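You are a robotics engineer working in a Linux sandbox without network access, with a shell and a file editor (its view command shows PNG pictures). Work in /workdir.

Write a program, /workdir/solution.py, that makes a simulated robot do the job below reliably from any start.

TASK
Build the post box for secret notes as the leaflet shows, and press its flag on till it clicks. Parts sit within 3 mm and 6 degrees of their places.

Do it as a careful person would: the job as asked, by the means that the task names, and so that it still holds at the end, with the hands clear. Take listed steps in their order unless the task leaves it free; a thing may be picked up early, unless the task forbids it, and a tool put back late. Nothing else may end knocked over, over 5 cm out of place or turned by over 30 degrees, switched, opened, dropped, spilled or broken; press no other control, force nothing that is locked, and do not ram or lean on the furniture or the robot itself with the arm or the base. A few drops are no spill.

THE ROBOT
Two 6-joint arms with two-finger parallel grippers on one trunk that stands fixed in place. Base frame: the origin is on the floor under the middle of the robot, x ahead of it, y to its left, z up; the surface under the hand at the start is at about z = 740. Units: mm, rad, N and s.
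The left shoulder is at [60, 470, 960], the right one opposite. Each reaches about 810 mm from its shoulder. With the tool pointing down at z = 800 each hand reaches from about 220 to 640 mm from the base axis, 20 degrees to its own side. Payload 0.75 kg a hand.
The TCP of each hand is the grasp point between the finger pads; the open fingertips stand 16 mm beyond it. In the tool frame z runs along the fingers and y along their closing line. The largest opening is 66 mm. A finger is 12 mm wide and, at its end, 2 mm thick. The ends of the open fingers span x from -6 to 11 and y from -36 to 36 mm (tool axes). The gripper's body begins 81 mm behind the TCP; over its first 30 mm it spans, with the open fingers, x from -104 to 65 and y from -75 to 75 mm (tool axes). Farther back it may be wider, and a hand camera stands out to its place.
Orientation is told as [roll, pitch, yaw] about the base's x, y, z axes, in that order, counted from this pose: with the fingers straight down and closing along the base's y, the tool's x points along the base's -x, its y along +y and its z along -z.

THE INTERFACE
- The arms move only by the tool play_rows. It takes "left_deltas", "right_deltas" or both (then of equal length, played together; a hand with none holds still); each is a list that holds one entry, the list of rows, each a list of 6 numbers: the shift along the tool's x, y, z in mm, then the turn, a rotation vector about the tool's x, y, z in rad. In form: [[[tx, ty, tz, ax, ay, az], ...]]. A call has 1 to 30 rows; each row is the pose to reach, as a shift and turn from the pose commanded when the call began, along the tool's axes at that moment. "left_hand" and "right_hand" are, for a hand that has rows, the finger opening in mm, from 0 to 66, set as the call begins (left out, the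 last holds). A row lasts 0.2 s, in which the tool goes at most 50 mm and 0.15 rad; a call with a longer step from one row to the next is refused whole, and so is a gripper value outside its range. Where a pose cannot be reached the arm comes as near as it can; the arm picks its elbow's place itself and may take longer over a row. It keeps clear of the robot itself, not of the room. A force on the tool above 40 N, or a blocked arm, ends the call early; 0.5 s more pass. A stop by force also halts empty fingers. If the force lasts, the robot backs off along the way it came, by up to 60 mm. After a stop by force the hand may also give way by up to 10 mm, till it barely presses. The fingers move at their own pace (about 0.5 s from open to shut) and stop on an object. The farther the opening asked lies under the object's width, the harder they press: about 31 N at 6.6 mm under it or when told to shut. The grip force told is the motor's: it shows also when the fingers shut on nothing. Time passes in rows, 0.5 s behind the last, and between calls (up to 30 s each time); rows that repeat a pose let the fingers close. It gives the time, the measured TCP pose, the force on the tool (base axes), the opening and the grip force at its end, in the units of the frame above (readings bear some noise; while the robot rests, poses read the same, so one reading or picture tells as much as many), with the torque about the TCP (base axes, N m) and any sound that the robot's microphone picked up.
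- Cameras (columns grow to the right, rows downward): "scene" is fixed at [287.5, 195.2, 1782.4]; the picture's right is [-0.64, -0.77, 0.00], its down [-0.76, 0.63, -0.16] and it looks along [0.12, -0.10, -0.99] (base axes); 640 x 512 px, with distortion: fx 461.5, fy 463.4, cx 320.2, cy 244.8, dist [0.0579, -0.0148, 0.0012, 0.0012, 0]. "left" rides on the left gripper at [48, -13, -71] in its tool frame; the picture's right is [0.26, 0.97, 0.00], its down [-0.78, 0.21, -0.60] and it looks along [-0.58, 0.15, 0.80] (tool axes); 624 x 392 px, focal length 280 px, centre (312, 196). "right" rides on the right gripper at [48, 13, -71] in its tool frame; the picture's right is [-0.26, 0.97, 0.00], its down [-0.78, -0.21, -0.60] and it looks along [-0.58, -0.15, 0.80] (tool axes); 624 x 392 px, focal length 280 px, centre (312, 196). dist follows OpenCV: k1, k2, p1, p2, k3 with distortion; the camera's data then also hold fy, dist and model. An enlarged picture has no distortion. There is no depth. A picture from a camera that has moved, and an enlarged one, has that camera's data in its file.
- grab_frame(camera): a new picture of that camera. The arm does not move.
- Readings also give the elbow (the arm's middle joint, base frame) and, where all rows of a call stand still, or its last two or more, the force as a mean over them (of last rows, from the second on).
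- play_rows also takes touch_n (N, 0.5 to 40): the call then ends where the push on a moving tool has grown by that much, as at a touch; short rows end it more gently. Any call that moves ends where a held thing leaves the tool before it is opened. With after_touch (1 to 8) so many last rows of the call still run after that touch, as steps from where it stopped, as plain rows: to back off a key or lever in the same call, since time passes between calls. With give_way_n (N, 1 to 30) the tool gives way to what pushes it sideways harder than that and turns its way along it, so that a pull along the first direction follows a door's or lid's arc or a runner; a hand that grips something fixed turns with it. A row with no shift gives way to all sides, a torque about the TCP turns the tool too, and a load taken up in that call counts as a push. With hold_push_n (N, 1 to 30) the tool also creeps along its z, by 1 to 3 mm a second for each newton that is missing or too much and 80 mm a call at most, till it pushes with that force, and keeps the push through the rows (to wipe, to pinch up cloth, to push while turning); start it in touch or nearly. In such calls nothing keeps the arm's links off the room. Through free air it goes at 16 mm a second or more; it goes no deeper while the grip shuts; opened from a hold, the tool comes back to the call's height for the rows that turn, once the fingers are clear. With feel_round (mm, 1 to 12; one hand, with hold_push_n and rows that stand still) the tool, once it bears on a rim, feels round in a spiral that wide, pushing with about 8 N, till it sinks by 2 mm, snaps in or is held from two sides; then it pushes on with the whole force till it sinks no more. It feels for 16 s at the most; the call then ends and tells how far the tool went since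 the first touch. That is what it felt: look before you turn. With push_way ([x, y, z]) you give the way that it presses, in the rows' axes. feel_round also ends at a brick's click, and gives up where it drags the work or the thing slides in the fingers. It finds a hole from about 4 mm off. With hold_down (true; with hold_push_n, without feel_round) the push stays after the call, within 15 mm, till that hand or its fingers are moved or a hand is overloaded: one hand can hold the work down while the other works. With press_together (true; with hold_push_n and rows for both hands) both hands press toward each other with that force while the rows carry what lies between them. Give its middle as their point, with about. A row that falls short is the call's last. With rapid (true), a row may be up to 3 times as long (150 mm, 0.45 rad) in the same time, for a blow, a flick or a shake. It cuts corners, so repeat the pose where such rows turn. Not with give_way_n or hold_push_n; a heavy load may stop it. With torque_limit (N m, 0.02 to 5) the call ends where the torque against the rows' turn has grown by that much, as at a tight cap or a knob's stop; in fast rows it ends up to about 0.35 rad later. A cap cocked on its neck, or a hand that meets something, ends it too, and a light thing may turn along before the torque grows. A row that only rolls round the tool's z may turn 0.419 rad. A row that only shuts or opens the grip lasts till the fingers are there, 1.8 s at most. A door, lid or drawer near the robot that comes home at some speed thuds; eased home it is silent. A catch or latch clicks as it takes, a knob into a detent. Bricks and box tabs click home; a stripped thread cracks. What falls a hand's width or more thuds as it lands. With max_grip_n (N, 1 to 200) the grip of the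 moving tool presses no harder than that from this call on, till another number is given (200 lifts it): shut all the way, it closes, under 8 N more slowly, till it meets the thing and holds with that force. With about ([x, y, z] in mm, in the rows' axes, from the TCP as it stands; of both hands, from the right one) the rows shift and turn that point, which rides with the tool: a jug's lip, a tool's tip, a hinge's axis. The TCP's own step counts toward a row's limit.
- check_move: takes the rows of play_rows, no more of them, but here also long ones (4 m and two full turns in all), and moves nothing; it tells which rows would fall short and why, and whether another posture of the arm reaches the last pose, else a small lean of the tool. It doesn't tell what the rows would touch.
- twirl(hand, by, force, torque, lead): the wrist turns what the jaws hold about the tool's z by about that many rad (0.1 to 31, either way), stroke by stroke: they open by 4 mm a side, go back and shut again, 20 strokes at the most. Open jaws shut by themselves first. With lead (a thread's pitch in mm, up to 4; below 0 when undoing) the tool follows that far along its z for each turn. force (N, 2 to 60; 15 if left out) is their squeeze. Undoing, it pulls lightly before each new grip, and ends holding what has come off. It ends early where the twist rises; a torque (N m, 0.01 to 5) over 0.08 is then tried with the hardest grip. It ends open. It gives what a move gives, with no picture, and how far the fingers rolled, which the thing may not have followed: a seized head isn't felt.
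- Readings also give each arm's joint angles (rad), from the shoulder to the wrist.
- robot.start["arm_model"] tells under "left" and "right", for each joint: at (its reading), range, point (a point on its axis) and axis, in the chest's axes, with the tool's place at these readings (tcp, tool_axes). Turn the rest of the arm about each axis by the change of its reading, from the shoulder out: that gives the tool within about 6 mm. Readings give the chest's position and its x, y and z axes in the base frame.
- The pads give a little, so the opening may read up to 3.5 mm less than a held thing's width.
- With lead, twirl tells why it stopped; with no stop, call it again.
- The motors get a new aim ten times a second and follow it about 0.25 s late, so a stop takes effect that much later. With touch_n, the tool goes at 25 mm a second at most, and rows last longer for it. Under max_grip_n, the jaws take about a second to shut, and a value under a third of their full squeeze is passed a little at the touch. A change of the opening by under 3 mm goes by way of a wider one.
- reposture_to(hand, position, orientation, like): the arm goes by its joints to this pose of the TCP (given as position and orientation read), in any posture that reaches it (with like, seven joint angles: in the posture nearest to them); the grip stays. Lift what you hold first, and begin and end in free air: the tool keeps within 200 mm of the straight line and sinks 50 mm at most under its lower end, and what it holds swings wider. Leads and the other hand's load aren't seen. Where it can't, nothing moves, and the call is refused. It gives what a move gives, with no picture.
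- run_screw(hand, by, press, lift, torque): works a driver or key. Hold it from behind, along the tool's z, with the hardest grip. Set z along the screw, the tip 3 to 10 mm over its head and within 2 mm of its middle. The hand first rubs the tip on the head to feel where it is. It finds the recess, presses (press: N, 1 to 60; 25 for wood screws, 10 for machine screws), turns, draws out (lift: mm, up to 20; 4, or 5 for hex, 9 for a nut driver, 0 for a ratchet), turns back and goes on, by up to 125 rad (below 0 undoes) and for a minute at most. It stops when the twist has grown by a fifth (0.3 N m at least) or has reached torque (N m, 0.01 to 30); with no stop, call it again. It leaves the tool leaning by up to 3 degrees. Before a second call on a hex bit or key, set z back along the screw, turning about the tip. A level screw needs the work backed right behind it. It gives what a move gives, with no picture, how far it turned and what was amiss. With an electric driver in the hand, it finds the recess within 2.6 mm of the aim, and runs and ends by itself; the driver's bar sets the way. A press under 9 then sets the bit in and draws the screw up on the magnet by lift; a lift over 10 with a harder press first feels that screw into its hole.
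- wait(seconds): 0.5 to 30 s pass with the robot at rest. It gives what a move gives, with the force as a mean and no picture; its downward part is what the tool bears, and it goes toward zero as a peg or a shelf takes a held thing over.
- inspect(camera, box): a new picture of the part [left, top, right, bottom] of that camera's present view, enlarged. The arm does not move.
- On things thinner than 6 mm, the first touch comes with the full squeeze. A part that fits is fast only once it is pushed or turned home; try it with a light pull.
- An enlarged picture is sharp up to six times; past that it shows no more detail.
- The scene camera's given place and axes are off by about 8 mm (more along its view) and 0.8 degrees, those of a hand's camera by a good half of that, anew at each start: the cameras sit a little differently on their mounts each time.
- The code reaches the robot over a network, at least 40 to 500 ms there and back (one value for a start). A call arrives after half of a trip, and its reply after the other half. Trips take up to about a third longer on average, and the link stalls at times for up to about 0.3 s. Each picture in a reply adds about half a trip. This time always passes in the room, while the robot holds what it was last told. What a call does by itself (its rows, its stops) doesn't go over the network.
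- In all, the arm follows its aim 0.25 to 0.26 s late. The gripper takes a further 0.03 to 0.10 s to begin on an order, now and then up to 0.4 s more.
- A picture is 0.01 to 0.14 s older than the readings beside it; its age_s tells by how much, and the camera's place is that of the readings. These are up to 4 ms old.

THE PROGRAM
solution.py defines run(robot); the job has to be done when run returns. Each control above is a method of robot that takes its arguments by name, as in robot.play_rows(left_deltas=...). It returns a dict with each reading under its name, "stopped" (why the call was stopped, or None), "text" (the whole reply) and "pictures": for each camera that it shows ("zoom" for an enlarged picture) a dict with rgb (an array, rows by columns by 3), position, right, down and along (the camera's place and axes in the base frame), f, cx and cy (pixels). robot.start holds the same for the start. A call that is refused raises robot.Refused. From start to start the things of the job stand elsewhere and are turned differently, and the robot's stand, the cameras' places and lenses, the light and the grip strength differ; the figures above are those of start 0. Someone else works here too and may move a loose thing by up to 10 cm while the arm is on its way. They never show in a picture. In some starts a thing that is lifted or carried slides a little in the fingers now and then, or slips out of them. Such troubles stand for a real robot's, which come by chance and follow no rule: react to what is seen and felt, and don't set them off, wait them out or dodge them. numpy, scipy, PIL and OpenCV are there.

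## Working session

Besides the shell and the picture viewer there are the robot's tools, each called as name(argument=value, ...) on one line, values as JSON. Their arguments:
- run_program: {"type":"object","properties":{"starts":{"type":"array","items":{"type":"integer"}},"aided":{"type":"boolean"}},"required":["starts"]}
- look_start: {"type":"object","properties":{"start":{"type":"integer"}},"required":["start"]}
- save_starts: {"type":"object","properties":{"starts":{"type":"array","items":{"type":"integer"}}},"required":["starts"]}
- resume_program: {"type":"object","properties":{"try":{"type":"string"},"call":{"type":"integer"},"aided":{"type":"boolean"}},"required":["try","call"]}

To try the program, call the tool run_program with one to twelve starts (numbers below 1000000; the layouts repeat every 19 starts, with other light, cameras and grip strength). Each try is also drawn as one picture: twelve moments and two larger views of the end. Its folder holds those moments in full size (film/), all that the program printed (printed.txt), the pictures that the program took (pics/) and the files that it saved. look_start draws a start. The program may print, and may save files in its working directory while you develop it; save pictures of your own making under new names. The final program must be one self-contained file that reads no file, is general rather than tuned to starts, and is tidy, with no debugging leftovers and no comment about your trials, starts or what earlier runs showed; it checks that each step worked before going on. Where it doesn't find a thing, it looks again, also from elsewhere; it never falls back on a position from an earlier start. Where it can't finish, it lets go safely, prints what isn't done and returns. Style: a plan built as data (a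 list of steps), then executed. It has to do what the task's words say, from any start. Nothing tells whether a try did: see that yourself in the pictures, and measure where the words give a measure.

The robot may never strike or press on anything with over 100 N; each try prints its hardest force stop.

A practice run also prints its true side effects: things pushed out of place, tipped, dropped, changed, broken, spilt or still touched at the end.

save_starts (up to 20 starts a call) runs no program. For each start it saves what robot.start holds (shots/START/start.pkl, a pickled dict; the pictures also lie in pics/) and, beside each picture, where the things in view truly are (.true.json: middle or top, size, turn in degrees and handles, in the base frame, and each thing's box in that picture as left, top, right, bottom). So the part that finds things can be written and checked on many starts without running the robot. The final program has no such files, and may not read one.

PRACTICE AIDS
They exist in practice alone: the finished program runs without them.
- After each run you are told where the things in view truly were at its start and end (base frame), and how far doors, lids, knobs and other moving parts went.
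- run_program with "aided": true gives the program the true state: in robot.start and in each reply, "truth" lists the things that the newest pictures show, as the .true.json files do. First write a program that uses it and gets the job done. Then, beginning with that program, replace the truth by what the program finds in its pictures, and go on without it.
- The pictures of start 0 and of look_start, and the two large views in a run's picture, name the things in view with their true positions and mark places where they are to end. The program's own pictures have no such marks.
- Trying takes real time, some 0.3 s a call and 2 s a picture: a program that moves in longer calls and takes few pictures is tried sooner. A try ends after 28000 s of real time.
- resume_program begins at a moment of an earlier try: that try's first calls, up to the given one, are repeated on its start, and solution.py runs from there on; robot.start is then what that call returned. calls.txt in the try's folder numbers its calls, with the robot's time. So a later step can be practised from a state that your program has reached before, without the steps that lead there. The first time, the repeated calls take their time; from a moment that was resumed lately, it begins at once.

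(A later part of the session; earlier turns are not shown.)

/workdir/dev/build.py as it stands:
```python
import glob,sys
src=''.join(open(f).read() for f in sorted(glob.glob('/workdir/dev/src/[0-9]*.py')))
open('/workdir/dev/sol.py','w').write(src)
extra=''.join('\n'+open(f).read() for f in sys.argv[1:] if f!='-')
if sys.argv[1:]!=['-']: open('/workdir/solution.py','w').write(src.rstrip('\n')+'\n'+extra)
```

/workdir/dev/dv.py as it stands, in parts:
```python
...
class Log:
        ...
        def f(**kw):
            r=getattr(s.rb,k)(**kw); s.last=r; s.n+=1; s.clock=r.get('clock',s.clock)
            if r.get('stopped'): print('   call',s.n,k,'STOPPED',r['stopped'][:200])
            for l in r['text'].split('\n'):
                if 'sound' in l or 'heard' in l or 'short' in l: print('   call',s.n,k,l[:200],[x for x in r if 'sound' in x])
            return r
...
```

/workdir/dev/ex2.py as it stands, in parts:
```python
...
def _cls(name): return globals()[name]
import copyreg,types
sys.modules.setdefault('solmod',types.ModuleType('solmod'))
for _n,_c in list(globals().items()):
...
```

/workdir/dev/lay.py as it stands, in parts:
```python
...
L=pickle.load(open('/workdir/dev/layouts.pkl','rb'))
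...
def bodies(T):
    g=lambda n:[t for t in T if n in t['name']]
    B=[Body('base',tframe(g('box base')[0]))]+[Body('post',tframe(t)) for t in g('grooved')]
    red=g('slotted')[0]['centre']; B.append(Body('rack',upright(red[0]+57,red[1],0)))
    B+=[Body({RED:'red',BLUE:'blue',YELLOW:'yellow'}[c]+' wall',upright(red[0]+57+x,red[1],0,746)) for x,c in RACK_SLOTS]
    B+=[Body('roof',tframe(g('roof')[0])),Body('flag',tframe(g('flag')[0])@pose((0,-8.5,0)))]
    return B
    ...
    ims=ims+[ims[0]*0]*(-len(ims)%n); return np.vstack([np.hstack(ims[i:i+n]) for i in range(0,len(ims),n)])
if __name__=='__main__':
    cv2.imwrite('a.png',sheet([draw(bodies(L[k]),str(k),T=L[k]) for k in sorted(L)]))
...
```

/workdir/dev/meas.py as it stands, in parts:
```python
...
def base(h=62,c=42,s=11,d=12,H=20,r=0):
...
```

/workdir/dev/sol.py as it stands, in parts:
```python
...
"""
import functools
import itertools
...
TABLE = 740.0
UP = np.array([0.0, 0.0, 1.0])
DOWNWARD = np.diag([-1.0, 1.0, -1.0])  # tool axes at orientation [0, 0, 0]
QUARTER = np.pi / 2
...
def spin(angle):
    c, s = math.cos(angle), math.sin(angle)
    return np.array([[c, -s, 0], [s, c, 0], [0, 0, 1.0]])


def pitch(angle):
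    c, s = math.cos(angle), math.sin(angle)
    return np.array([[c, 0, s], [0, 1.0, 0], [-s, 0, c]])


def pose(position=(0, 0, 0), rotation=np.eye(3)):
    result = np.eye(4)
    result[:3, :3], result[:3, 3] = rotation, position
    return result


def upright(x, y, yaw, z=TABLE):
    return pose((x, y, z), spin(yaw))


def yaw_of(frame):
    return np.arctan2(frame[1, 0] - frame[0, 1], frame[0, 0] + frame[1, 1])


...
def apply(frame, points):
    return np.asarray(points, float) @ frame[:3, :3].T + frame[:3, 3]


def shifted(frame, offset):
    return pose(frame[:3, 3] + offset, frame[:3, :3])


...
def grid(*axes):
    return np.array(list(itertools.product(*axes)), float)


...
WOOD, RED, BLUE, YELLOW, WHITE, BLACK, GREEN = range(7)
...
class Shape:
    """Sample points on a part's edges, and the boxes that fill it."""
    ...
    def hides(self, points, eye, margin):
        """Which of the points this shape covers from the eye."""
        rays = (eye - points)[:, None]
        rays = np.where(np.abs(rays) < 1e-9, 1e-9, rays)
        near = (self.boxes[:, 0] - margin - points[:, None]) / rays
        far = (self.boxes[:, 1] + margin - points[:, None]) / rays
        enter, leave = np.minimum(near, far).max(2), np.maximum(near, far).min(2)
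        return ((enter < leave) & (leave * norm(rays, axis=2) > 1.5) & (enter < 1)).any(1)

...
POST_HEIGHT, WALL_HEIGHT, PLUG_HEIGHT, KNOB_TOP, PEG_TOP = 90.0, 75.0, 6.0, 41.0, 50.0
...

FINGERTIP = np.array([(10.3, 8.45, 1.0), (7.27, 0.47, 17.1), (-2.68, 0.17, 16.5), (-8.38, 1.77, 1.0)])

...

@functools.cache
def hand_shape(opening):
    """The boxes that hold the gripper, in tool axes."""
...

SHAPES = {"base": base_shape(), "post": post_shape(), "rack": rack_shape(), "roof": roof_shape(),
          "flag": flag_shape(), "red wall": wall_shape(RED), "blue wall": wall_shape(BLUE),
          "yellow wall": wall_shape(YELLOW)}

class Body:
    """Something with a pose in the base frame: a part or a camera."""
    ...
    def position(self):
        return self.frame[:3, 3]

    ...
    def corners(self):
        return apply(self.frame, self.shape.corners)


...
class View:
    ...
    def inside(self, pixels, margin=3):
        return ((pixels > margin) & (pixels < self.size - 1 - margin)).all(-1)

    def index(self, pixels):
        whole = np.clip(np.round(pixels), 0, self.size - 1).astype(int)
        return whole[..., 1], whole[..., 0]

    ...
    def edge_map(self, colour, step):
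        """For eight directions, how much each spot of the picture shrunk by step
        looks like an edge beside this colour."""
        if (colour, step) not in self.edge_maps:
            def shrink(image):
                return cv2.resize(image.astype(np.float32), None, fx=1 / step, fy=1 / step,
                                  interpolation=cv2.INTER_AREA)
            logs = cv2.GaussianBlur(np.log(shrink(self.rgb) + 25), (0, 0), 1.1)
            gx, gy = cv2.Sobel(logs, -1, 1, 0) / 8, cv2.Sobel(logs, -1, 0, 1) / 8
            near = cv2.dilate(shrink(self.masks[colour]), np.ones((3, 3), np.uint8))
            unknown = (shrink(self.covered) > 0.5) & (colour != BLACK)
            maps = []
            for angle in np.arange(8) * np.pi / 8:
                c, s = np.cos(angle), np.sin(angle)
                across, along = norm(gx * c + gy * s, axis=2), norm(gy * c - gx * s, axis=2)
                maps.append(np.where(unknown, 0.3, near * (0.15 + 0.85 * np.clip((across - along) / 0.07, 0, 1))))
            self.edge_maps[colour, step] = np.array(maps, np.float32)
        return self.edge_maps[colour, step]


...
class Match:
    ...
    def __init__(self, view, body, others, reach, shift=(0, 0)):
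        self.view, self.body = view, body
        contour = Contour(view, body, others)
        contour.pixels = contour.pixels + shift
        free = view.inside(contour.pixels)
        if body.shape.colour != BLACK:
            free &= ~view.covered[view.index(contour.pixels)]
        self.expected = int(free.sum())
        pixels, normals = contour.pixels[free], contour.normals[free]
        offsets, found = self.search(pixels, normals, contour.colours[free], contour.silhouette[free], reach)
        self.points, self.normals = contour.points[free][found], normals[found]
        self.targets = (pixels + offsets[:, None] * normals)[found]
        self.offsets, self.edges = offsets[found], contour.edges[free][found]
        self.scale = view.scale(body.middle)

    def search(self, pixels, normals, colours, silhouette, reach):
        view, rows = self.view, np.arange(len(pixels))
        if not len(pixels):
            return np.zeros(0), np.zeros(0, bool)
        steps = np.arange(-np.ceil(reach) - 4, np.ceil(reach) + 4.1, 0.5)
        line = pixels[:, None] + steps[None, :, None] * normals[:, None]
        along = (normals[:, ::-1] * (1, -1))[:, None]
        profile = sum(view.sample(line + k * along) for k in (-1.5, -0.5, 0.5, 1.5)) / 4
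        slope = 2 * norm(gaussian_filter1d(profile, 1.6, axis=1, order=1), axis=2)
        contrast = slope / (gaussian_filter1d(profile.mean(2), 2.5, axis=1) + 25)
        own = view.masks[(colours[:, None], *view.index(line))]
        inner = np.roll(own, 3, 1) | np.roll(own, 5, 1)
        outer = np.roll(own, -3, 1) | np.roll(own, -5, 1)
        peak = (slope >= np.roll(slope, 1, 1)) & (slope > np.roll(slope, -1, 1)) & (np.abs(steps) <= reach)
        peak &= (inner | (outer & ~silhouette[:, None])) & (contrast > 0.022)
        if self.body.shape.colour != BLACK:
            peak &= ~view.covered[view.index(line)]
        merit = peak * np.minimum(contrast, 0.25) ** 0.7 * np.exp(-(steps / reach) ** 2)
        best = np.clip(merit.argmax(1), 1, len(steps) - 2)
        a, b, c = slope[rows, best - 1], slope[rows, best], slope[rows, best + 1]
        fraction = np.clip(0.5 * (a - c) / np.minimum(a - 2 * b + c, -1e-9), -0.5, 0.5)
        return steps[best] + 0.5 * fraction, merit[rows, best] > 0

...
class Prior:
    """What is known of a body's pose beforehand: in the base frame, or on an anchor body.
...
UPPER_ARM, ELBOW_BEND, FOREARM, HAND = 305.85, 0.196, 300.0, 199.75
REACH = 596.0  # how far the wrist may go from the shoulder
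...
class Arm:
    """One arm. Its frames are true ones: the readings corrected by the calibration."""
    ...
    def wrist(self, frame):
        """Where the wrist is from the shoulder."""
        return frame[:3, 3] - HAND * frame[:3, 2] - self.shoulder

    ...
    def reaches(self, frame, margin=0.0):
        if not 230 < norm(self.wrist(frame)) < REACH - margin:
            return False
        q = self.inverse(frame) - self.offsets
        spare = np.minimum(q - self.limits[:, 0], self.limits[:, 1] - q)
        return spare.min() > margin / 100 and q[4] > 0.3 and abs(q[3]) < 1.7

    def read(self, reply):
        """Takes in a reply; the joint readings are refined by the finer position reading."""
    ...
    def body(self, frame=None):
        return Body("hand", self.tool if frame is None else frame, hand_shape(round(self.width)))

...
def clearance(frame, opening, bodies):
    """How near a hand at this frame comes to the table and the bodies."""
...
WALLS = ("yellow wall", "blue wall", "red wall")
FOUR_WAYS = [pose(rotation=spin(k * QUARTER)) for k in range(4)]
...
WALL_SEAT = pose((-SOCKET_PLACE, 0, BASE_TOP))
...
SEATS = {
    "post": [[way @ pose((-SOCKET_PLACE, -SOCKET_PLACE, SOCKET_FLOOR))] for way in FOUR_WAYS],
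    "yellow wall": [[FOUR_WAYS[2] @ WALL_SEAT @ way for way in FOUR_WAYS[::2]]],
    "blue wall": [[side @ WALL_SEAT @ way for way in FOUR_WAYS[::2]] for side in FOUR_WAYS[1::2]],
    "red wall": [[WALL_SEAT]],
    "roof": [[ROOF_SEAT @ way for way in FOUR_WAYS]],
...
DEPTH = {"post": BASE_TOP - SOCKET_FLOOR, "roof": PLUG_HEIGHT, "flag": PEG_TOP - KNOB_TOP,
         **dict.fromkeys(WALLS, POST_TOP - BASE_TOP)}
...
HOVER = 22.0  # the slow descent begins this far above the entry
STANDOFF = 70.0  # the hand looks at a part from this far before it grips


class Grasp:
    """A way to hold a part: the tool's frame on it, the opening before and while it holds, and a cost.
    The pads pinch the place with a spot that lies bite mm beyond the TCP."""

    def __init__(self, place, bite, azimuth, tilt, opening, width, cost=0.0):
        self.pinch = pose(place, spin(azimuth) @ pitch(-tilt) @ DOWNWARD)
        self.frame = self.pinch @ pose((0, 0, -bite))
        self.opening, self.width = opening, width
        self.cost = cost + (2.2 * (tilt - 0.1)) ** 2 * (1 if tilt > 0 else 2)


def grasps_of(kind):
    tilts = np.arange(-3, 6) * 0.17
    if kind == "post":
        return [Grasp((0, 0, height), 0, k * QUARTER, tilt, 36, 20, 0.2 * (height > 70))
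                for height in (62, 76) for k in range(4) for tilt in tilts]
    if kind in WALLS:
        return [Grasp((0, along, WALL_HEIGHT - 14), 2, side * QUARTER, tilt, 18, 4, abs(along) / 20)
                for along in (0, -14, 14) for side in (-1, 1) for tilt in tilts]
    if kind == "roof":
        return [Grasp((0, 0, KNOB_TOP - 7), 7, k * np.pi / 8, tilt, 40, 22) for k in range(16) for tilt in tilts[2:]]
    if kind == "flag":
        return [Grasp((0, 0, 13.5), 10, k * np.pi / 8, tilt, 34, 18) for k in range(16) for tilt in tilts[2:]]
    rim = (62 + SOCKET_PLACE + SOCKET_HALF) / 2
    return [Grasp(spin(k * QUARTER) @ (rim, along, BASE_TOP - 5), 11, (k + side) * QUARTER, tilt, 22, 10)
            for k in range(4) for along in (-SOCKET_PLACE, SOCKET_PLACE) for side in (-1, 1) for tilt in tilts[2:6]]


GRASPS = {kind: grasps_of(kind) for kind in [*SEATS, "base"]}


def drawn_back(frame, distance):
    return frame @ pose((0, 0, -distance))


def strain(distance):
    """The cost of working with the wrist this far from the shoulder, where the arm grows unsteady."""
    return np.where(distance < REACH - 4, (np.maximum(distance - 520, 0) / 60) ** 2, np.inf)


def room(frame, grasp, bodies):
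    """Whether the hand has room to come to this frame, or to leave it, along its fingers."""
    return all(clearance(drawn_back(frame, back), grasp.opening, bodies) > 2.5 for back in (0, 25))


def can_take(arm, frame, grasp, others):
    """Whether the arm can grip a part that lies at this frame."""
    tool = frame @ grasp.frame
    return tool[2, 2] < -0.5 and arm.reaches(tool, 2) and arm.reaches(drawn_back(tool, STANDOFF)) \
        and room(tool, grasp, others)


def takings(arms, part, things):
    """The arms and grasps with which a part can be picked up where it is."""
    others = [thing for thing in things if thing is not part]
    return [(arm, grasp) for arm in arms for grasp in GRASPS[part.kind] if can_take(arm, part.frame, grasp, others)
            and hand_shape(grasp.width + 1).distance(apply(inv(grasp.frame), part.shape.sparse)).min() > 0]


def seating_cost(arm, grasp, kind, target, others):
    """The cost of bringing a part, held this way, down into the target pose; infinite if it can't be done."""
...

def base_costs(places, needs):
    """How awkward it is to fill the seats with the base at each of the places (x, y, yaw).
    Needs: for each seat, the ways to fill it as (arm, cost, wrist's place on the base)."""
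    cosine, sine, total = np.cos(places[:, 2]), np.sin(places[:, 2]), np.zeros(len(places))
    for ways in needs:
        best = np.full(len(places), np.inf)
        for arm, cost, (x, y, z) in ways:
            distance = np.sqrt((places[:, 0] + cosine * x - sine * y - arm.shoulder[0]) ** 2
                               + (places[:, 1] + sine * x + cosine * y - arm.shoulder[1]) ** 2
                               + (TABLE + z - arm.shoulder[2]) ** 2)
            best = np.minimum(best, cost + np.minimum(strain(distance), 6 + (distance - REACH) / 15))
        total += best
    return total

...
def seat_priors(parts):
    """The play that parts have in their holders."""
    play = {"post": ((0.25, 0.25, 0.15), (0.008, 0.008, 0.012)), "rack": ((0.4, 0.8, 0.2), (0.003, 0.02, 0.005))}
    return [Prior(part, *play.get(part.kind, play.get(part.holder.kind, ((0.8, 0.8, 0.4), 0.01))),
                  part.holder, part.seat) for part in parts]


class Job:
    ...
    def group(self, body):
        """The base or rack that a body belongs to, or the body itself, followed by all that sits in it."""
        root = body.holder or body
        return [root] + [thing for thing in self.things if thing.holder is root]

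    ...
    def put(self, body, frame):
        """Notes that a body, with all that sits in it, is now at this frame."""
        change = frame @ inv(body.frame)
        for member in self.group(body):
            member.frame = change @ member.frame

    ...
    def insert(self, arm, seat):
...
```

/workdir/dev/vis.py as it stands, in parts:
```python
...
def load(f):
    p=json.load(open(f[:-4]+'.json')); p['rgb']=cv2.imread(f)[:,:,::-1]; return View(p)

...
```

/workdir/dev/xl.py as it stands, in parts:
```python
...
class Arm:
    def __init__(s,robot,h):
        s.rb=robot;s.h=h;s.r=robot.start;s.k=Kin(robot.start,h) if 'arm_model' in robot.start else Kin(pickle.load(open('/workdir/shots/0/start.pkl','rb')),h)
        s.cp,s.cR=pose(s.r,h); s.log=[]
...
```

```bash
cd /workdir/dev; python - <<'E'
p='src/20_shapes.py'; s=open(p).read()
s=s.replace("return ((enter < leave) & (leave * norm(rays, axis=2) > 1.5) & (enter < 1)).any(1)","return ((enter < leave) & (leave * norm(rays, axis=2) > 1.5) & (leave < 1)).any(1)")
a=s.index("@functools.cache\ndef hand_shape"); b=s.index("SHAPES = {")
s=s[:a]+'''def block_shape(boxes):
    """A shape that only takes up room."""
    shape = Shape(BLACK)
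    shape.boxes = np.array(boxes, float)
    shape.points = shape.sparse = np.vstack([grid(*zip(low, high)) for low, high in shape.boxes])
    shape.middle = shape.points.mean(0)
    shape.radius = norm(shape.points - shape.middle, axis=1).max()
    return shape


@functools.cache
def hand_shape(opening):
    """The boxes that hold the gripper, in tool axes."""
    boxes = [((-28, -77, -111), (28, 77, -72)), ((25, -30, -98), (68, 30, -60)),
             ((-106, -30, -150), (-25, 30, -84)), ((-36, -40, -240), (36, 40, -111))]
    for low, high, back, front, thick in (
            (12, 17, -4, 7.5, 3.5), (7, 12, -6, 9, 6), (-3, 7, -9, 12, 10), (-15, -3, -12, 15, 15),
            (-30, -15, -17, 19, 21), (-42, -30, -23, 24, 27), (-81, -42, -28, 28, 34)):
        boxes += [((back, opening / 2, low), (front, opening / 2 + thick, high)),
                  ((back, -opening / 2 - thick, low), (front, -opening / 2, high))]
    return block_shape(boxes)


'''+s[b:]
a=s.index("FINGERTIP = "); b=s.index("def block_shape")
s=s[:a]+s[b:]
s+='''

PLATFORM = Body("platform", np.eye(4), block_shape([((-200, -700, TABLE), (195, 700, TABLE + 95))]))
'''
open(p,'w').write(s)

p='src/30_vision.py'; s=open(p).read()
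s=s.replace('''            unknown = (shrink(self.covered) > 0.5) & (colour != BLACK)
''','''            unknown = shrink(self.covered) > 0.5
''')
s=s.replace('''        free = view.inside(contour.pixels)
        if body.shape.colour != BLACK:
            free &= ~view.covered[view.index(contour.pixels)]
''','''        free = view.inside(contour.pixels) & ~view.covered[view.index(contour.pixels)]
''')
s=s.replace('''        peak &= (inner | (outer & ~silhouette[:, None])) & (contrast > 0.022)
        if self.body.shape.colour != BLACK:
            peak &= ~view.covered[view.index(line)]
''','''        peak &= (inner | (outer & ~silhouette[:, None])) & (contrast > 0.022) & ~view.covered[view.index(line)]
''')
open(p,'w').write(s)

p='src/50_plan.py'; s=open(p).read()
a=s.index("class Grasp:"); b=s.index("def grasps_of")
s=s[:a]+'''class Grasp:
    """A way to hold a part: the tool's frame on it, the opening before and while it holds, and a cost.
    The pads pinch the place with a spot that lies bite mm beyond the TCP."""

    def __init__(self, place, bite, azimuth, tilt, opening, width, cost=0.0):
        self.pinch = pose(place, spin(azimuth) @ pitch(-tilt) @ DOWNWARD)
        self.frame = self.pinch @ pose((0, 0, -bite))
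        self.opening, self.width = opening, width
        self.cost = cost + (2.2 * (tilt - 0.1)) ** 2 * (1 if tilt > 0 else 2)

    def through(self, seat):
        """This grasp of a seated part as a grasp of the base."""
        result = copy.copy(self)
        result.pinch, result.frame, result.cost = seat @ self.pinch, seat @ self.frame, self.cost + 0.3
        return result


'''+s[b:]
a=s.index("def base_costs")
s=s[:a]+'''def reach_costs(places, ways):
    """The least cost of a task on the base, with that at each of the places (x, y, yaw).
    The ways to do it are given as (arm, cost, tool frame on the base)."""
    cosine, sine, best = np.cos(places[:, 2]), np.sin(places[:, 2]), np.full(len(places), 50.0)
    wrists = {(arm, *np.round((frame[:3, 3] - HAND * frame[:3, 2]) / 6) * 6): cost
              for arm, cost, frame in sorted(ways, key=lambda way: -way[1])}
    for (arm, x, y, z), cost in wrists.items():
        distance = np.sqrt((places[:, 0] + cosine * x - sine * y - arm.shoulder[0]) ** 2
                           + (places[:, 1] + sine * x + cosine * y - arm.shoulder[1]) ** 2
                           + (TABLE + z - arm.shoulder[2]) ** 2)
        best = np.minimum(best, cost + np.minimum(strain(distance), OUT_OF_REACH + np.abs(distance - REACH) / 15))
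    return best


def footprint(body):
    """Points round a thing's outline on the table."""
    return np.unique(np.round(apply(body.frame, body.shape.sparse)[:, :2] / 4), axis=0) * 4


def gaps(places, half, points):
    """How near the points come to a square of this half width at each of the places (x, y, yaw)."""
    x, y = points[:, 0] - places[..., :1], points[:, 1] - places[..., 1:2]
    cosine, sine = np.cos(places[..., 2:]), np.sin(places[..., 2:])
    along, across = np.abs(cosine * x + sine * y) - half, np.abs(cosine * y - sine * x) - half
    outside = np.hypot(np.maximum(along, 0), np.maximum(across, 0))
    return (outside + np.minimum(np.maximum(along, across), 0)).min(-1, initial=1000.0)
'''
s=s.replace("STANDOFF = 70.0","OUT_OF_REACH = 6.0  # costs from here up stand for what can't be done\nSTANDOFF = 70.0")
s=s.replace('''def takings(arms, part, things):
    """The arms and grasps with which a part can be picked up where it is."""
    others = [thing for thing in things if thing is not part]
''','''def takings(arms, part, others):
    """The arms and grasps with which a part can be picked up where it is."""
''')
open(p,'w').write(s)
p='src/10_geometry.py'; s=open(p).read()
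s=s.replace("import functools","import copy\nimport functools")
open(p,'w').write(s)
E
cat > src/60_job.py <<'E'

# ---------------------------------------------------------------- the table

def note(*words):
    pass


def seat_priors(parts):
    """The play that parts have in their holders."""
    play = {"post": ((0.25, 0.25, 0.15), (0.008, 0.008, 0.012)), "rack": ((0.4, 0.8, 0.2), (0.003, 0.02, 0.005))}
    return [Prior(part, *play.get(part.kind, play.get(part.holder.kind, ((0.8, 0.8, 0.4), 0.01))),
                  part.holder, part.seat) for part in parts]


class Table:
    """What is known of the things on the table, and what the arms can do with them."""

    def __init__(self, arms):
        self.arms = arms
        self.things, self.fixtures, self.base = [], [PLATFORM], None
        self.clutter = grid((235,), np.arange(-400, 400, 10))  # spots that aren't bare table, besides the things

    def group(self, body):
        """The base or rack that a body belongs to, or the body itself, followed by all that sits in it."""
        root = body.holder or body
        return [root] + [thing for thing in self.things if thing.holder is root]

    @property
    def box(self):
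        return self.group(self.base)

    def loose(self, kind):
        return [thing for thing in self.things if thing.kind == kind and thing.holder is not self.base]

    def besides(self, *bodies):
        return [body for body in self.things + self.fixtures if body not in bodies]

    def put(self, body, frame):
        """Notes that a body, with all that sits in it, is now at this frame."""
        change = frame @ inv(body.frame)
        for member in self.group(body):
            member.frame = change @ member.frame

    def open_seats(self, kind):
        filled = [thing.seat[:3, 3] for thing in self.box[1:]]
        return [seat for seat in SEATS[kind] if all(norm(seat[0][:3, 3] - place) > 5 for place in filled)]

    def ways(self, kind):
        """The arms, parts and grasps with which a loose part of this kind can be picked up."""
        return [(arm, part, grasp) for part in self.loose(kind)
                for arm, grasp in takings(self.arms, part, self.besides(part))]

    def choose(self, kind):
        """The cost, arm, part, grasp and seat for the next part of this kind.
        The hardest of the handy seats comes first, and the parts that hem the base in."""
        ways, choices = self.ways(kind), []
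        for seat in self.open_seats(kind):
            options = [(seating_cost(arm, grasp, kind, self.base.frame @ frame, self.besides(part)),
                        arm, part, grasp, frame) for arm, part, grasp in ways for frame in seat]
            choices += sorted(options, key=lambda o: o[0] + norm(o[2].position - self.base.position) / 500)[:1]
        return min(choices, key=lambda choice: choice[0] if choice[0] > 1.5 else -choice[0], default=(np.inf,))

    def building_costs(self, places, kind):
        """How awkward it is to finish the box with the base at each of the places; the next kind counts double."""
        total = np.zeros(len(places))
        for later in filter(self.loose, SEATS):
            ways = {(arm, grasp) for arm, _, grasp in self.ways(later)}
            if later == "flag":
                ways |= set(itertools.product(self.arms, GRASPS[later]))
            lift = pose(UP * (DEPTH[later] + HOVER / 2))
            for seat in SEATS[later] if later == "post" else self.open_seats(later):
                total += (0.5 if kind == "post" != later else 1.0) * reach_costs(
                    places, [(arm, grasp.cost, lift @ frame @ grasp.frame) for arm, grasp in ways for frame in seat])
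        return total

    def handles(self):
        """The arms and grasps with which the base can be slid: by a socket's rim or by a part in it."""
        grasps = [(self.base, grasp) for grasp in GRASPS["base"]]
        grasps += [(part, grasp.through(part.seat)) for part in self.box[1:] for grasp in GRASPS[part.kind]
                   if grasp.cost < 1]
        return [(arm, grasp) for arm in self.arms for part, grasp in grasps
                if can_take(arm, self.base.frame, grasp, self.besides(part))]

    def better_place(self, kind):
        """Chooses the base's front while that is free. Gives the arm, grasp and frame
        for a straight slide that makes the building much easier, if there is one."""
        here = np.r_[self.base.position[:2], yaw_of(self.base.frame)]
        places = np.vstack([here, grid(np.arange(310, max(here[0], 480) + 15, 12.5), np.arange(-150, 200, 12.5),
                                       here[2] + np.arange(-4, 5) * 0.2)])
        fronts = 1 if any(part.kind in WALLS for part in self.box) else 4
        turned = np.vstack([places + (0, 0, k * QUARTER) for k in range(fronts)])
        costs = self.building_costs(turned, kind).reshape(fronts, -1)
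        front = costs[:, 0].argmin()
        self.base.frame = self.base.frame @ FOUR_WAYS[front]
        for part in self.box[1:]:
            part.seat = inv(FOUR_WAYS[front]) @ part.seat
        places[:, 2] += front * QUARTER
        here, others = places[0], self.besides(*self.box)
        outlines = [footprint(thing) for thing in others if thing in self.things and not thing.holder] + [self.clutter]
        travel = norm(places[:, :2] - here[:2], axis=1) + 80 * np.abs(places[:, 2] - here[2])
        costs = costs.min(0) + travel / 400
        for flag in self.loose("flag"):
            costs += np.clip(60 - gaps(places, 62, flag.position[None, :2]), 0, 60) / 20
        worth = costs < costs[0] - 1.2
        if not worth.any():
            return None
        places, costs, travel, handles = places[worth], costs[worth], travel[worth], self.handles()
        effort = reach_costs(places, [(arm, grasp.cost, grasp.frame) for arm, grasp in handles])
        shares = np.linspace(0, 1, 16)
        for i in sorted(np.flatnonzero(effort < OUT_OF_REACH), key=lambda i: costs[i] + effort[i] / 2):
            path = here + shares[:, None] * (places[i] - here)
            if not all((gap > np.minimum(gap[0] - 2 + 0.15 * shares * travel[i], 11)).all() and gap[-1] > 11
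                       for gap in (gaps(path, 62, outline) for outline in outlines)):
                continue
            frames = [upright(*place) for place in path[::3]]
            for arm, grasp in sorted(handles, key=lambda handle: handle[1].cost + max(
                    strain(norm(handle[0].wrist(frame @ handle[1].frame))) for frame in frames[::5]))[:12]:
                if can_take(arm, frames[-1], grasp, others) and all(
                        arm.reaches(tool, 4) and clearance(tool, grasp.width, others) > 4
                        for tool in (frame @ grasp.frame for frame in frames[1:])):
                    note("slide", arm.name, here, places[i], grasp.pinch[:3, 3], round(grasp.cost, 2))
                    return arm, grasp, frames[-1]
        return None

    def spare_place(self, arm, part, grip):
        """A free spot where the arm can stand a part that it holds with this grip, and take it from above."""
        places = grid(np.arange(270, 560, 20), np.arange(-330, 340, 20), (0,))
        outlines = [footprint(thing) for thing in self.things if thing is not part] + [self.clutter]
        free = gaps(places, 0, np.vstack(outlines)) - norm(part.shape.corners[0, :2])
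        far = np.array([norm(places[:, :2] - each.shoulder[:2], axis=1) for each in self.arms])
        best = far[norm(self.base.position - self.arms[0].shoulder) > norm(self.base.position - self.arms[1].shoulder)
                   + 0] if False else far.min(0)
        costs = np.abs(best - 440) / 100 - np.minimum(free, 70) / 25
        for i in np.argsort(costs)[:150]:
            frames = [upright(*places[i, :2], yaw) for yaw in np.arange(12) * np.pi / 6]
            for frame in sorted(frames, key=lambda frame: abs(norm(arm.wrist(frame @ inv(grip))) - 400)):
                tool = frame @ inv(grip)
                if free[i] > 15 and all(
                        arm.reaches(back, 8) and clearance(back, part_opening(part), self.besides(part)) > 3
                        for back in (tool, drawn_back(tool, 50), shifted(tool, UP * 60))):
                    return frame
        return None


def part_opening(part):
    return GRASPS[part.kind][0].opening
E
python - <<'E'
p='/workdir/dev/src/60_job.py'; s=open(p).read()
s=s.replace('''        best = far[norm(self.base.position - self.arms[0].shoulder) > norm(self.base.position - self.arms[1].shoulder)
                   + 0] if False else far.min(0)
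        costs = np.abs(best - 440) / 100''','''        costs = np.abs(far.min(0) - 440) / 100''')
open(p,'w').write(s)
E
mv src/60_job.py src/60_table.py; python build.py -
cat > pl.py <<'E'
from lay import *
import sol,time,sys
np.set_printoptions(precision=2,suppress=True,linewidth=220)
class R: pass
def arms():
    r=R(); r.start=pickle.load(open('/workdir/shots/0/start.pkl','rb')); return [Arm(r,'left'),Arm(r,'right')]
KINDS=['post']*4+['yellow wall','blue wall','blue wall','red wall','roof','flag']
def table(B):
    T=Table(arms()); T.things=B; T.base=B[0]
    for b in B:
        if b.kind in WALLS: b.holder=B[5]; b.seat=inv(B[5].frame)@b.frame
    return T
def play(B):
    T=table(B); out=[]; extra=[]
    for kind in KINDS:
        for _ in range(4):
            m=T.better_place(kind) if kind in('post','yellow wall') else None
            if not m: break
            extra.append((T.base.frame,(200,200,200))); T.put(T.base,m[2]); out.append('>%s(%.0f,%.0f,%.0f)%s'%(m[0].name[0],*m[2][:2,3],np.degrees(yaw_of(m[2])),'r' if m[1].width==10 else 'p'))
        c=T.choose(kind)
        if c[0]>2.0 and kind not in WALLS:
            W=sorted(T.ways(kind),key=lambda w:w[2].cost)
            if not W: out.append('NOTAKE'); break
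            a,p,g=W[0]; f=T.spare_place(a,p,inv(g.frame))
            if f is None: out.append('NOSPARE'); break
            p.frame=f; out.append('relay%.1f(%.0f,%.0f)'%(c[0],*f[:2,3])); c=T.choose(kind)
        if c[0]==np.inf: out.append('NOWAY '+kind); break
        cost,a,p,g,seat=c; p.holder,p.seat,p.frame=T.base,seat,T.base.frame@seat; out.append('%s%s%.1f'%(kind[0],a.name[0].upper(),cost))
    return out,extra
if __name__=='__main__':
    from multiprocessing import Pool
    def one(k):
        B=bodies(L[k]); t=time.time(); out,extra=play(B); print(k,' '.join(out),'%.0fs'%(time.time()-t),flush=True)
    with Pool(2) as P: P.map(one,[int(a) for a in sys.argv[1:]] or sorted(L),1)
E
OMP_NUM_THREADS=1 python pl.py
```

```text
1 >r(360,-62,-73)r pR0.2 pR0.0 >r(322,12,17)r pL0.3 pL0.0 yR0.6 bR0.6 bR0.0 rR0.0 rL0.0 fL0.8 21s
0 >r(598,-38,-52)r pR1.8 >r(535,38,-41)p pL0.4 >l(422,25,5)p pL0.3 >l(398,75,141)p pL0.4 NOWAY yellow wall 29s
2 >r(422,-62,160)r pR0.4 >r(322,-62,-178)r pL0.0 >r(322,0,-76)r pL0.3 pL0.2 yR0.4 bR0.5 bR0.0 rR0.0 rL0.0 fL1.6 25s
3 pR0.5 >r(410,-100,-76)r pR0.1 >r(322,12,104)r pL0.1 pL0.0 yR0.0 bR0.6 bR0.0 rR0.7 rL0.0 fR0.8 22s
4 pL0.0 pL0.0 pL0.0 pL0.0 >l(322,25,83)p yR0.1 bR0.3 bR0.1 rL0.5 rL0.0 fL0.8 18s
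5 >r(322,0,-77)r pL0.3 pL0.7 pL0.1 pL0.0 yR0.4 bR0.5 bR0.3 rR0.0 rL0.8 fR0.0 13s
7 >l(435,150,-59)r pL0.0 pL0.0 pL0.0 pL0.0 yL4.3 bL0.3 NOWAY blue wall 11s
6 >r(422,-75,179)r pR0.5 pL0.5 >l(335,75,112)p pL0.0 pL0.2 >r(422,-75,179)p yR0.0 bR0.5 bR0.0 rR0.4 rL1.4 NOTAKE 19s
8 >r(322,-62,84)r pR0.1 pR0.3 >r(322,0,-175)r pL0.4 pL0.0 yR0.0 bR0.7 bR0.0 rR0.3 rL0.3 fR0.5 14s
9 pL0.9 pL0.3 pL0.0 pL0.0 yR0.0 bR0.9 bR0.0 rR0.3 rL0.1 relayinf(470,310) fL0.8 11s
10 >l(460,188,-5)r pL0.0 pL0.0 pL0.0 pL0.0 yL4.3 bL0.3 NOWAY blue wall 14s
11 pL0.2 pR0.1 pR0.5 pL0.0 yR0.0 bR0.4 bR0.0 rR0.1 rL0.3 fR0.0 12s
12 pR0.0 pR0.3 pR0.3 >r(310,-12,-180)r pL0.1 yR0.1 bR0.5 bR0.0 rR0.0 rL0.3 fL0.8 12s
13 >r(322,-75,12)r pR0.0 pR0.0 >l(310,-12,1)r pL0.0 >l(310,-88,91)r pL1.1 yR0.0 bR0.0 bR0.0 rR0.0 rL0.6 fR0.0 16s
14 >r(310,-50,91)r pR0.6 pR0.3 pL0.1 >l(310,38,-179)r pL0.0 >l(310,-50,-179)p yR0.0 bR0.0 bR0.0 rR0.0 rL0.3 relayinf(330,130) fL1.0 11s
15 >r(322,-62,80)r pR0.1 pR0.3 >r(310,-12,2)r pL0.5 >l(322,38,13)r pL0.0 >l(322,-50,103)p yR0.0 bR0.0 bR0.0 rR0.0 rL0.3 fR1.2 14s
16 >r(322,-38,-79)r pR0.1 pL0.4 pL0.0 pL0.0 yR0.1 bR0.1 bR0.0 rR0.0 rL0.3 fL0.3 15s
18 pL0.0 pL0.0 pL0.0 pL0.0 >l(310,25,-1)p yR0.0 bR0.3 bR0.0 rL0.3 rL0.0 fL0.0 14s
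17 >l(485,12,18)r pL1.2 pL0.6 >l(410,75,64)r >l(335,50,110)r pL0.0 pL0.0 yR0.3 bR0.3 bR2.6 rR1.6 rL0.0 fR1.4 21s
```

```bash
cd /workdir/dev; cat > /tmp/d7.py <<'E'
import sys; sys.path.insert(0,'/workdir/dev')
from pl import *
B=bodies(L[7]); T=table(B); T.put(T.base,upright(435,150,np.radians(-59)))
for p,s in zip(T.loose('post'),SEATS['post']): p.holder,p.seat,p.frame=T.base,s[0],T.base.frame@s[0]
H=T.handles(); print(len(H),{a.name for a,g in H})
for k in SEATS: print(k,len(T.ways(k)))
P=np.array([[435,150,-1.03],[330,25,-1.57],[330,25,0],[350,50,-1.2]])
print(T.building_costs(P,'yellow wall'),reach_costs(P,[(a,g.cost,g.frame) for a,g in H]))
for t in T.things: print(t.kind,t.position,gaps(P,62,footprint(t)))
print(T.better_place('yellow wall'))
E
python /tmp/d7.py
```

```text
124 {'left', 'right'}
post 0
yellow wall 29
blue wall 62
red wall 49
roof 78
flag 19
[1.46 0.48 0.91 0.98] [0.32 0.32 0.32 0.32]
base [435. 150. 740.] [-28.23   6.4    6.4   -7.63]
post [377.37 164.37 746.  ] [-30.28  64.97  65.    25.1 ]
post [420.63  92.37 746.  ] [-30.95  18.38  18.36   8.73]
post [492.63 135.63 746.  ] [-28.57 101.54 101.51  91.78]
post [449.37 207.63 746.  ] [-30.63 117.15 117.17  85.18]
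rack [435. -55. 740.] [ 72.96 -28.98 -29.    -4.32]
red wall [378. -55. 746.] [ 92.95 -16.04 -16.    12.66]
blue wall [416. -55. 746.] [84.96 23.95 24.   27.16]
yellow wall [454. -55. 746.] [93.14 59.95 60.   40.93]
blue wall [492. -55. 746.] [111.03  95.95  96.    67.36]
roof [550. 320. 740.] [ 68.38 215.67 215.67 189.81]
flag [ 549.77 -151.69  740.  ] [247.54 184.99 185.   196.24]
None
```

```bash
cd /workdir/dev; cat >> /tmp/d7.py <<'E'
f=T.base.frame@SEATS['yellow wall'][0][0]
for g in GRASPS['yellow wall']:
    if g.frame[0,1]>0: print(g.pinch[1,3],np.degrees(np.arcsin(g.frame[1,2])).round(),round(g.cost,2),round(clearance(f@g.frame,18,T.box),1),end=' | ')
E
python /tmp/d7.py | tail -1
```

```text
0.0 29.0 3.6 1.7 | 0.0 19.0 1.87 7.5 | 0.0 10.0 0.71 12.4 | 0.0 0.0 0.1 13.2 | 0.0 -10.0 0.02 10.4 | 0.0 -19.0 0.28 7.2 | 0.0 -29.0 0.81 1.2 | 0.0 -39.0 1.63 0.0 | 0.0 -49.0 2.72 0.0 | -14.0 29.0 4.3 0.0 | -14.0 19.0 2.57 0.0 | -14.0 10.0 1.41 0.0 | -14.0 0.0 0.8 2.2 | -14.0 -10.0 0.72 6.2 | -14.0 -19.0 0.98 7.8 | -14.0 -29.0 1.51 7.2 | -14.0 -39.0 2.33 1.6 | -14.0 -49.0 3.42 0.0 | 14.0 29.0 4.3 4.1 | 14.0 19.0 2.57 5.0 | 14.0 10.0 1.41 4.1 | 14.0 0.0 0.8 2.0 | 14.0 -10.0 0.72 0.0 | 14.0 -19.0 0.98 0.0 | 14.0 -29.0 1.51 0.0 | 14.0 -39.0 2.33 0.0 | 14.0 -49.0 3.42 0.0 | 
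```

```bash
cd /workdir/dev; python - <<'E'
p='src/50_plan.py'; s=open(p).read()
s=s.replace('''        return [Grasp((0, along, WALL_HEIGHT - 14), 2, side * QUARTER, tilt, 18, 4, abs(along) / 20)
                for along in (0, -14, 14) for side in (-1, 1) for tilt in tilts]
''','''        base = upright(0, 0, 0)
        posts = [Body("post", base @ seat) for seat, in SEATS["post"]]
        grasps = [Grasp((0, along, WALL_HEIGHT - down), 2, side * QUARTER, tilt, 18, 4, abs(along) / 25 + (14 - down) / 8)
                  for along in (0, -7, 7, -14, 14) for down in (14, 9) for side in (-1, 1) for tilt in tilts]
        return [grasp for grasp in grasps if clearance(base @ WALL_SEAT @ grasp.frame, grasp.opening, posts) > 4.5]
''')
s=s.replace("GRASPS = {kind: grasps_of(kind) for kind in [*SEATS, \"base\"]}","GRASPS = {kind: grasps_of(kind) for kind in [*SEATS, \"base\"]}\nWORKSITE = np.array([330.0, 0.0])  # where both arms work best")
open(p,'w').write(s)
p='src/60_table.py'; s=open(p).read()
s=s.replace('''        costs = costs.min(0) + travel / 400
        for flag in self.loose("flag"):
            costs += np.clip(60 - gaps(places, 62, flag.position[None, :2]), 0, 60) / 20
        worth = costs < costs[0] - 1.2
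''','''        costs = costs.min(0) + travel / 400
        if self.choose(kind)[0] > 1.5:
            worth = costs < costs[0] - 0.6
        else:
            worth = costs < min(costs[0] - 2, costs.min() + 2.5)
''')
s=s.replace('''        costs = np.abs(far.min(0) - 440) / 100 - np.minimum(free, 70) / 25
''','''        crowding = sum(np.maximum(200 - norm(places[:, :2] - site, axis=1), 0)
                       for site in (WORKSITE, self.base.position[:2]))
        costs = np.abs(far.min(0) - 440) / 100 - np.minimum(free, 70) / 25 + crowding / 20 \\
            + norm(places[:, :2] - part.position[:2], axis=1) / 400
''')
s=s.replace("np.arange(-330, 340, 20)","np.arange(-340, 350, 20)")
s=s.replace('''    def spare_place(self''','''    def in_the_way(self, part):
        """Whether a small part stands where the box is to be built, too near it to be picked up later."""
        site = WORKSITE if self.loose("post") else self.base.position[:2]
        return norm(part.position[:2] - site) < 165

    def spare_place(self''')
open(p,'w').write(s)
p='pl.py'; s=open(p).read()
s=s.replace('''        for _ in range(4):
''','''        fl=T.loose('flag')[0]; W=sorted(T.ways('flag'),key=lambda w:w[2].cost)
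        if kind not in('roof','flag') and T.in_the_way(fl) and W:
            a,p,g=W[0]; f=T.spare_place(a,p,inv(g.frame))
            if f is not None: p.frame=f; out.append('clear%s(%.0f,%.0f)'%(a.name[0],*f[:2,3]))
        for _ in range(4):
''').replace("T.better_place(kind) if kind in('post','yellow wall') else None","T.better_place(kind) if kind!='flag' else None")
open(p,'w').write(s)
E
python build.py -; python -c "
from sol import *
print({k:len(v) for k,v in GRASPS.items()})"; OMP_NUM_THREADS=1 python pl.py
```

```text
{'post': 72, 'yellow wall': 78, 'blue wall': 78, 'red wall': 78, 'roof': 112, 'flag': 112, 'base': 64}
1 pR0.8 pL0.5 >r(322,12,-163)p pL0.1 pL0.0 yR0.0 bR0.6 bR0.0 rR0.6 rL0.0 relayinf(410,200) fL0.1 23s
0 clearl(410,280) >r(610,-150,-176)r >r(598,-150,-86)r pR1.6 >r(585,38,-63)p pL1.1 >l(322,38,4)p pL0.1 pL0.0 yR0.1 bR0.7 bR0.1 rL1.4 rL0.0 fL0.0 38s
2 >r(422,-62,160)r pR0.4 >r(322,-62,-178)r pL0.0 pL0.7 >r(322,0,-76)r pL0.3 yR0.4 bR0.5 bR0.0 rR0.0 rL0.0 fL1.6 50s
3 clearr(290,-220) pR0.5 >r(322,-62,-87)r pR0.1 pR1.4 pL0.0 clearr(510,-120) yR0.0 bR0.0 bR0.0 rR0.0 rL0.4 fR0.0 57s
5 clearr(470,-300) >r(322,0,103)r pL0.3 pL0.7 pL0.1 pL0.0 yR0.5 bR0.4 bR0.3 rR0.0 rL0.8 fR0.0 34s
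4 pL0.0 pL0.0 pL0.0 pL0.0 clearr(430,-240) >l(322,25,83)p yR0.1 bR0.3 bR0.1 rL0.5 rL0.0 fR0.2 59s
7 >l(335,100,-59)r pL0.0 pL0.0 pL0.0 pL0.0 yR1.0 bL0.3 >l(322,88,-105)p bR1.2 rL0.0 rL0.0 fR0.8 49s
6 clearl(370,320) >r(335,-75,-1)r pR0.0 pR0.3 >l(310,-12,-1)r pL0.0 pL0.0 yR0.1 bR0.5 bR0.0 rR0.0 rL0.0 fL0.1 67s
8 >r(322,-62,174)r pR0.1 pR0.3 pL0.0 >r(322,0,5)r pL0.4 yR0.0 bR0.7 bR0.0 rR0.3 rL0.3 fR0.5 42s
9 pL0.9 pL0.3 pL0.0 pL0.0 clearl(370,200) yR0.0 bR0.9 bR0.0 rR0.3 rL0.1 fL0.5 35s
11 pL0.2 pR0.1 pR0.5 pL0.0 yR0.0 bR0.4 bR0.0 rR0.1 rL0.3 fR0.0 43s
10 clearl(390,220) >l(335,62,17)r pL0.0 pL0.0 pL0.0 pL0.0 yR0.4 bL0.3 >l(335,88,-118)p bR1.0 clearl(450,260) rL0.0 rL0.0 fL0.0 51s
12 pR0.0 pR0.3 pR0.3 >r(310,-12,-180)r pL0.1 yR0.1 bR0.5 bR0.0 rR0.0 rL0.3 fL0.8 33s
13 >r(322,-75,12)r pR0.0 pR0.0 pL0.3 pL1.3 yR0.0 bR0.0 bR0.0 rR0.0 rL0.5 fR0.0 41s
14 >r(310,-50,-89)r pR0.6 pR0.3 pL0.1 >l(310,25,91)r pL0.0 yR0.0 bR0.4 bR0.0 rR1.3 rL0.3 fR1.5 33s
15 >r(322,-62,80)r pR0.1 pR0.3 >r(310,-12,2)r pL0.5 >l(322,38,13)r pL0.0 >l(322,-50,103)p yR0.0 bR0.0 bR0.0 rR0.0 rL0.3 fR1.2 48s
16 >r(322,-38,-79)r pR0.1 pL0.4 pL0.0 pL0.0 yR0.1 bR0.1 bR0.0 rR0.0 rL0.3 fL0.3 39s
17 clearr(470,-300) >r(335,12,18)r pL0.3 pL0.1 pL0.0 pL0.0 yR0.0 bR0.7 bR0.0 rR0.8 rL0.0 fR0.2 34s
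18 pL0.0 pL0.0 pL0.0 pL0.0 clearl(530,180) >l(310,25,-91)p yR0.0 bR0.3 bR0.0 rL0.3 rL0.0 fL0.0 34s
```

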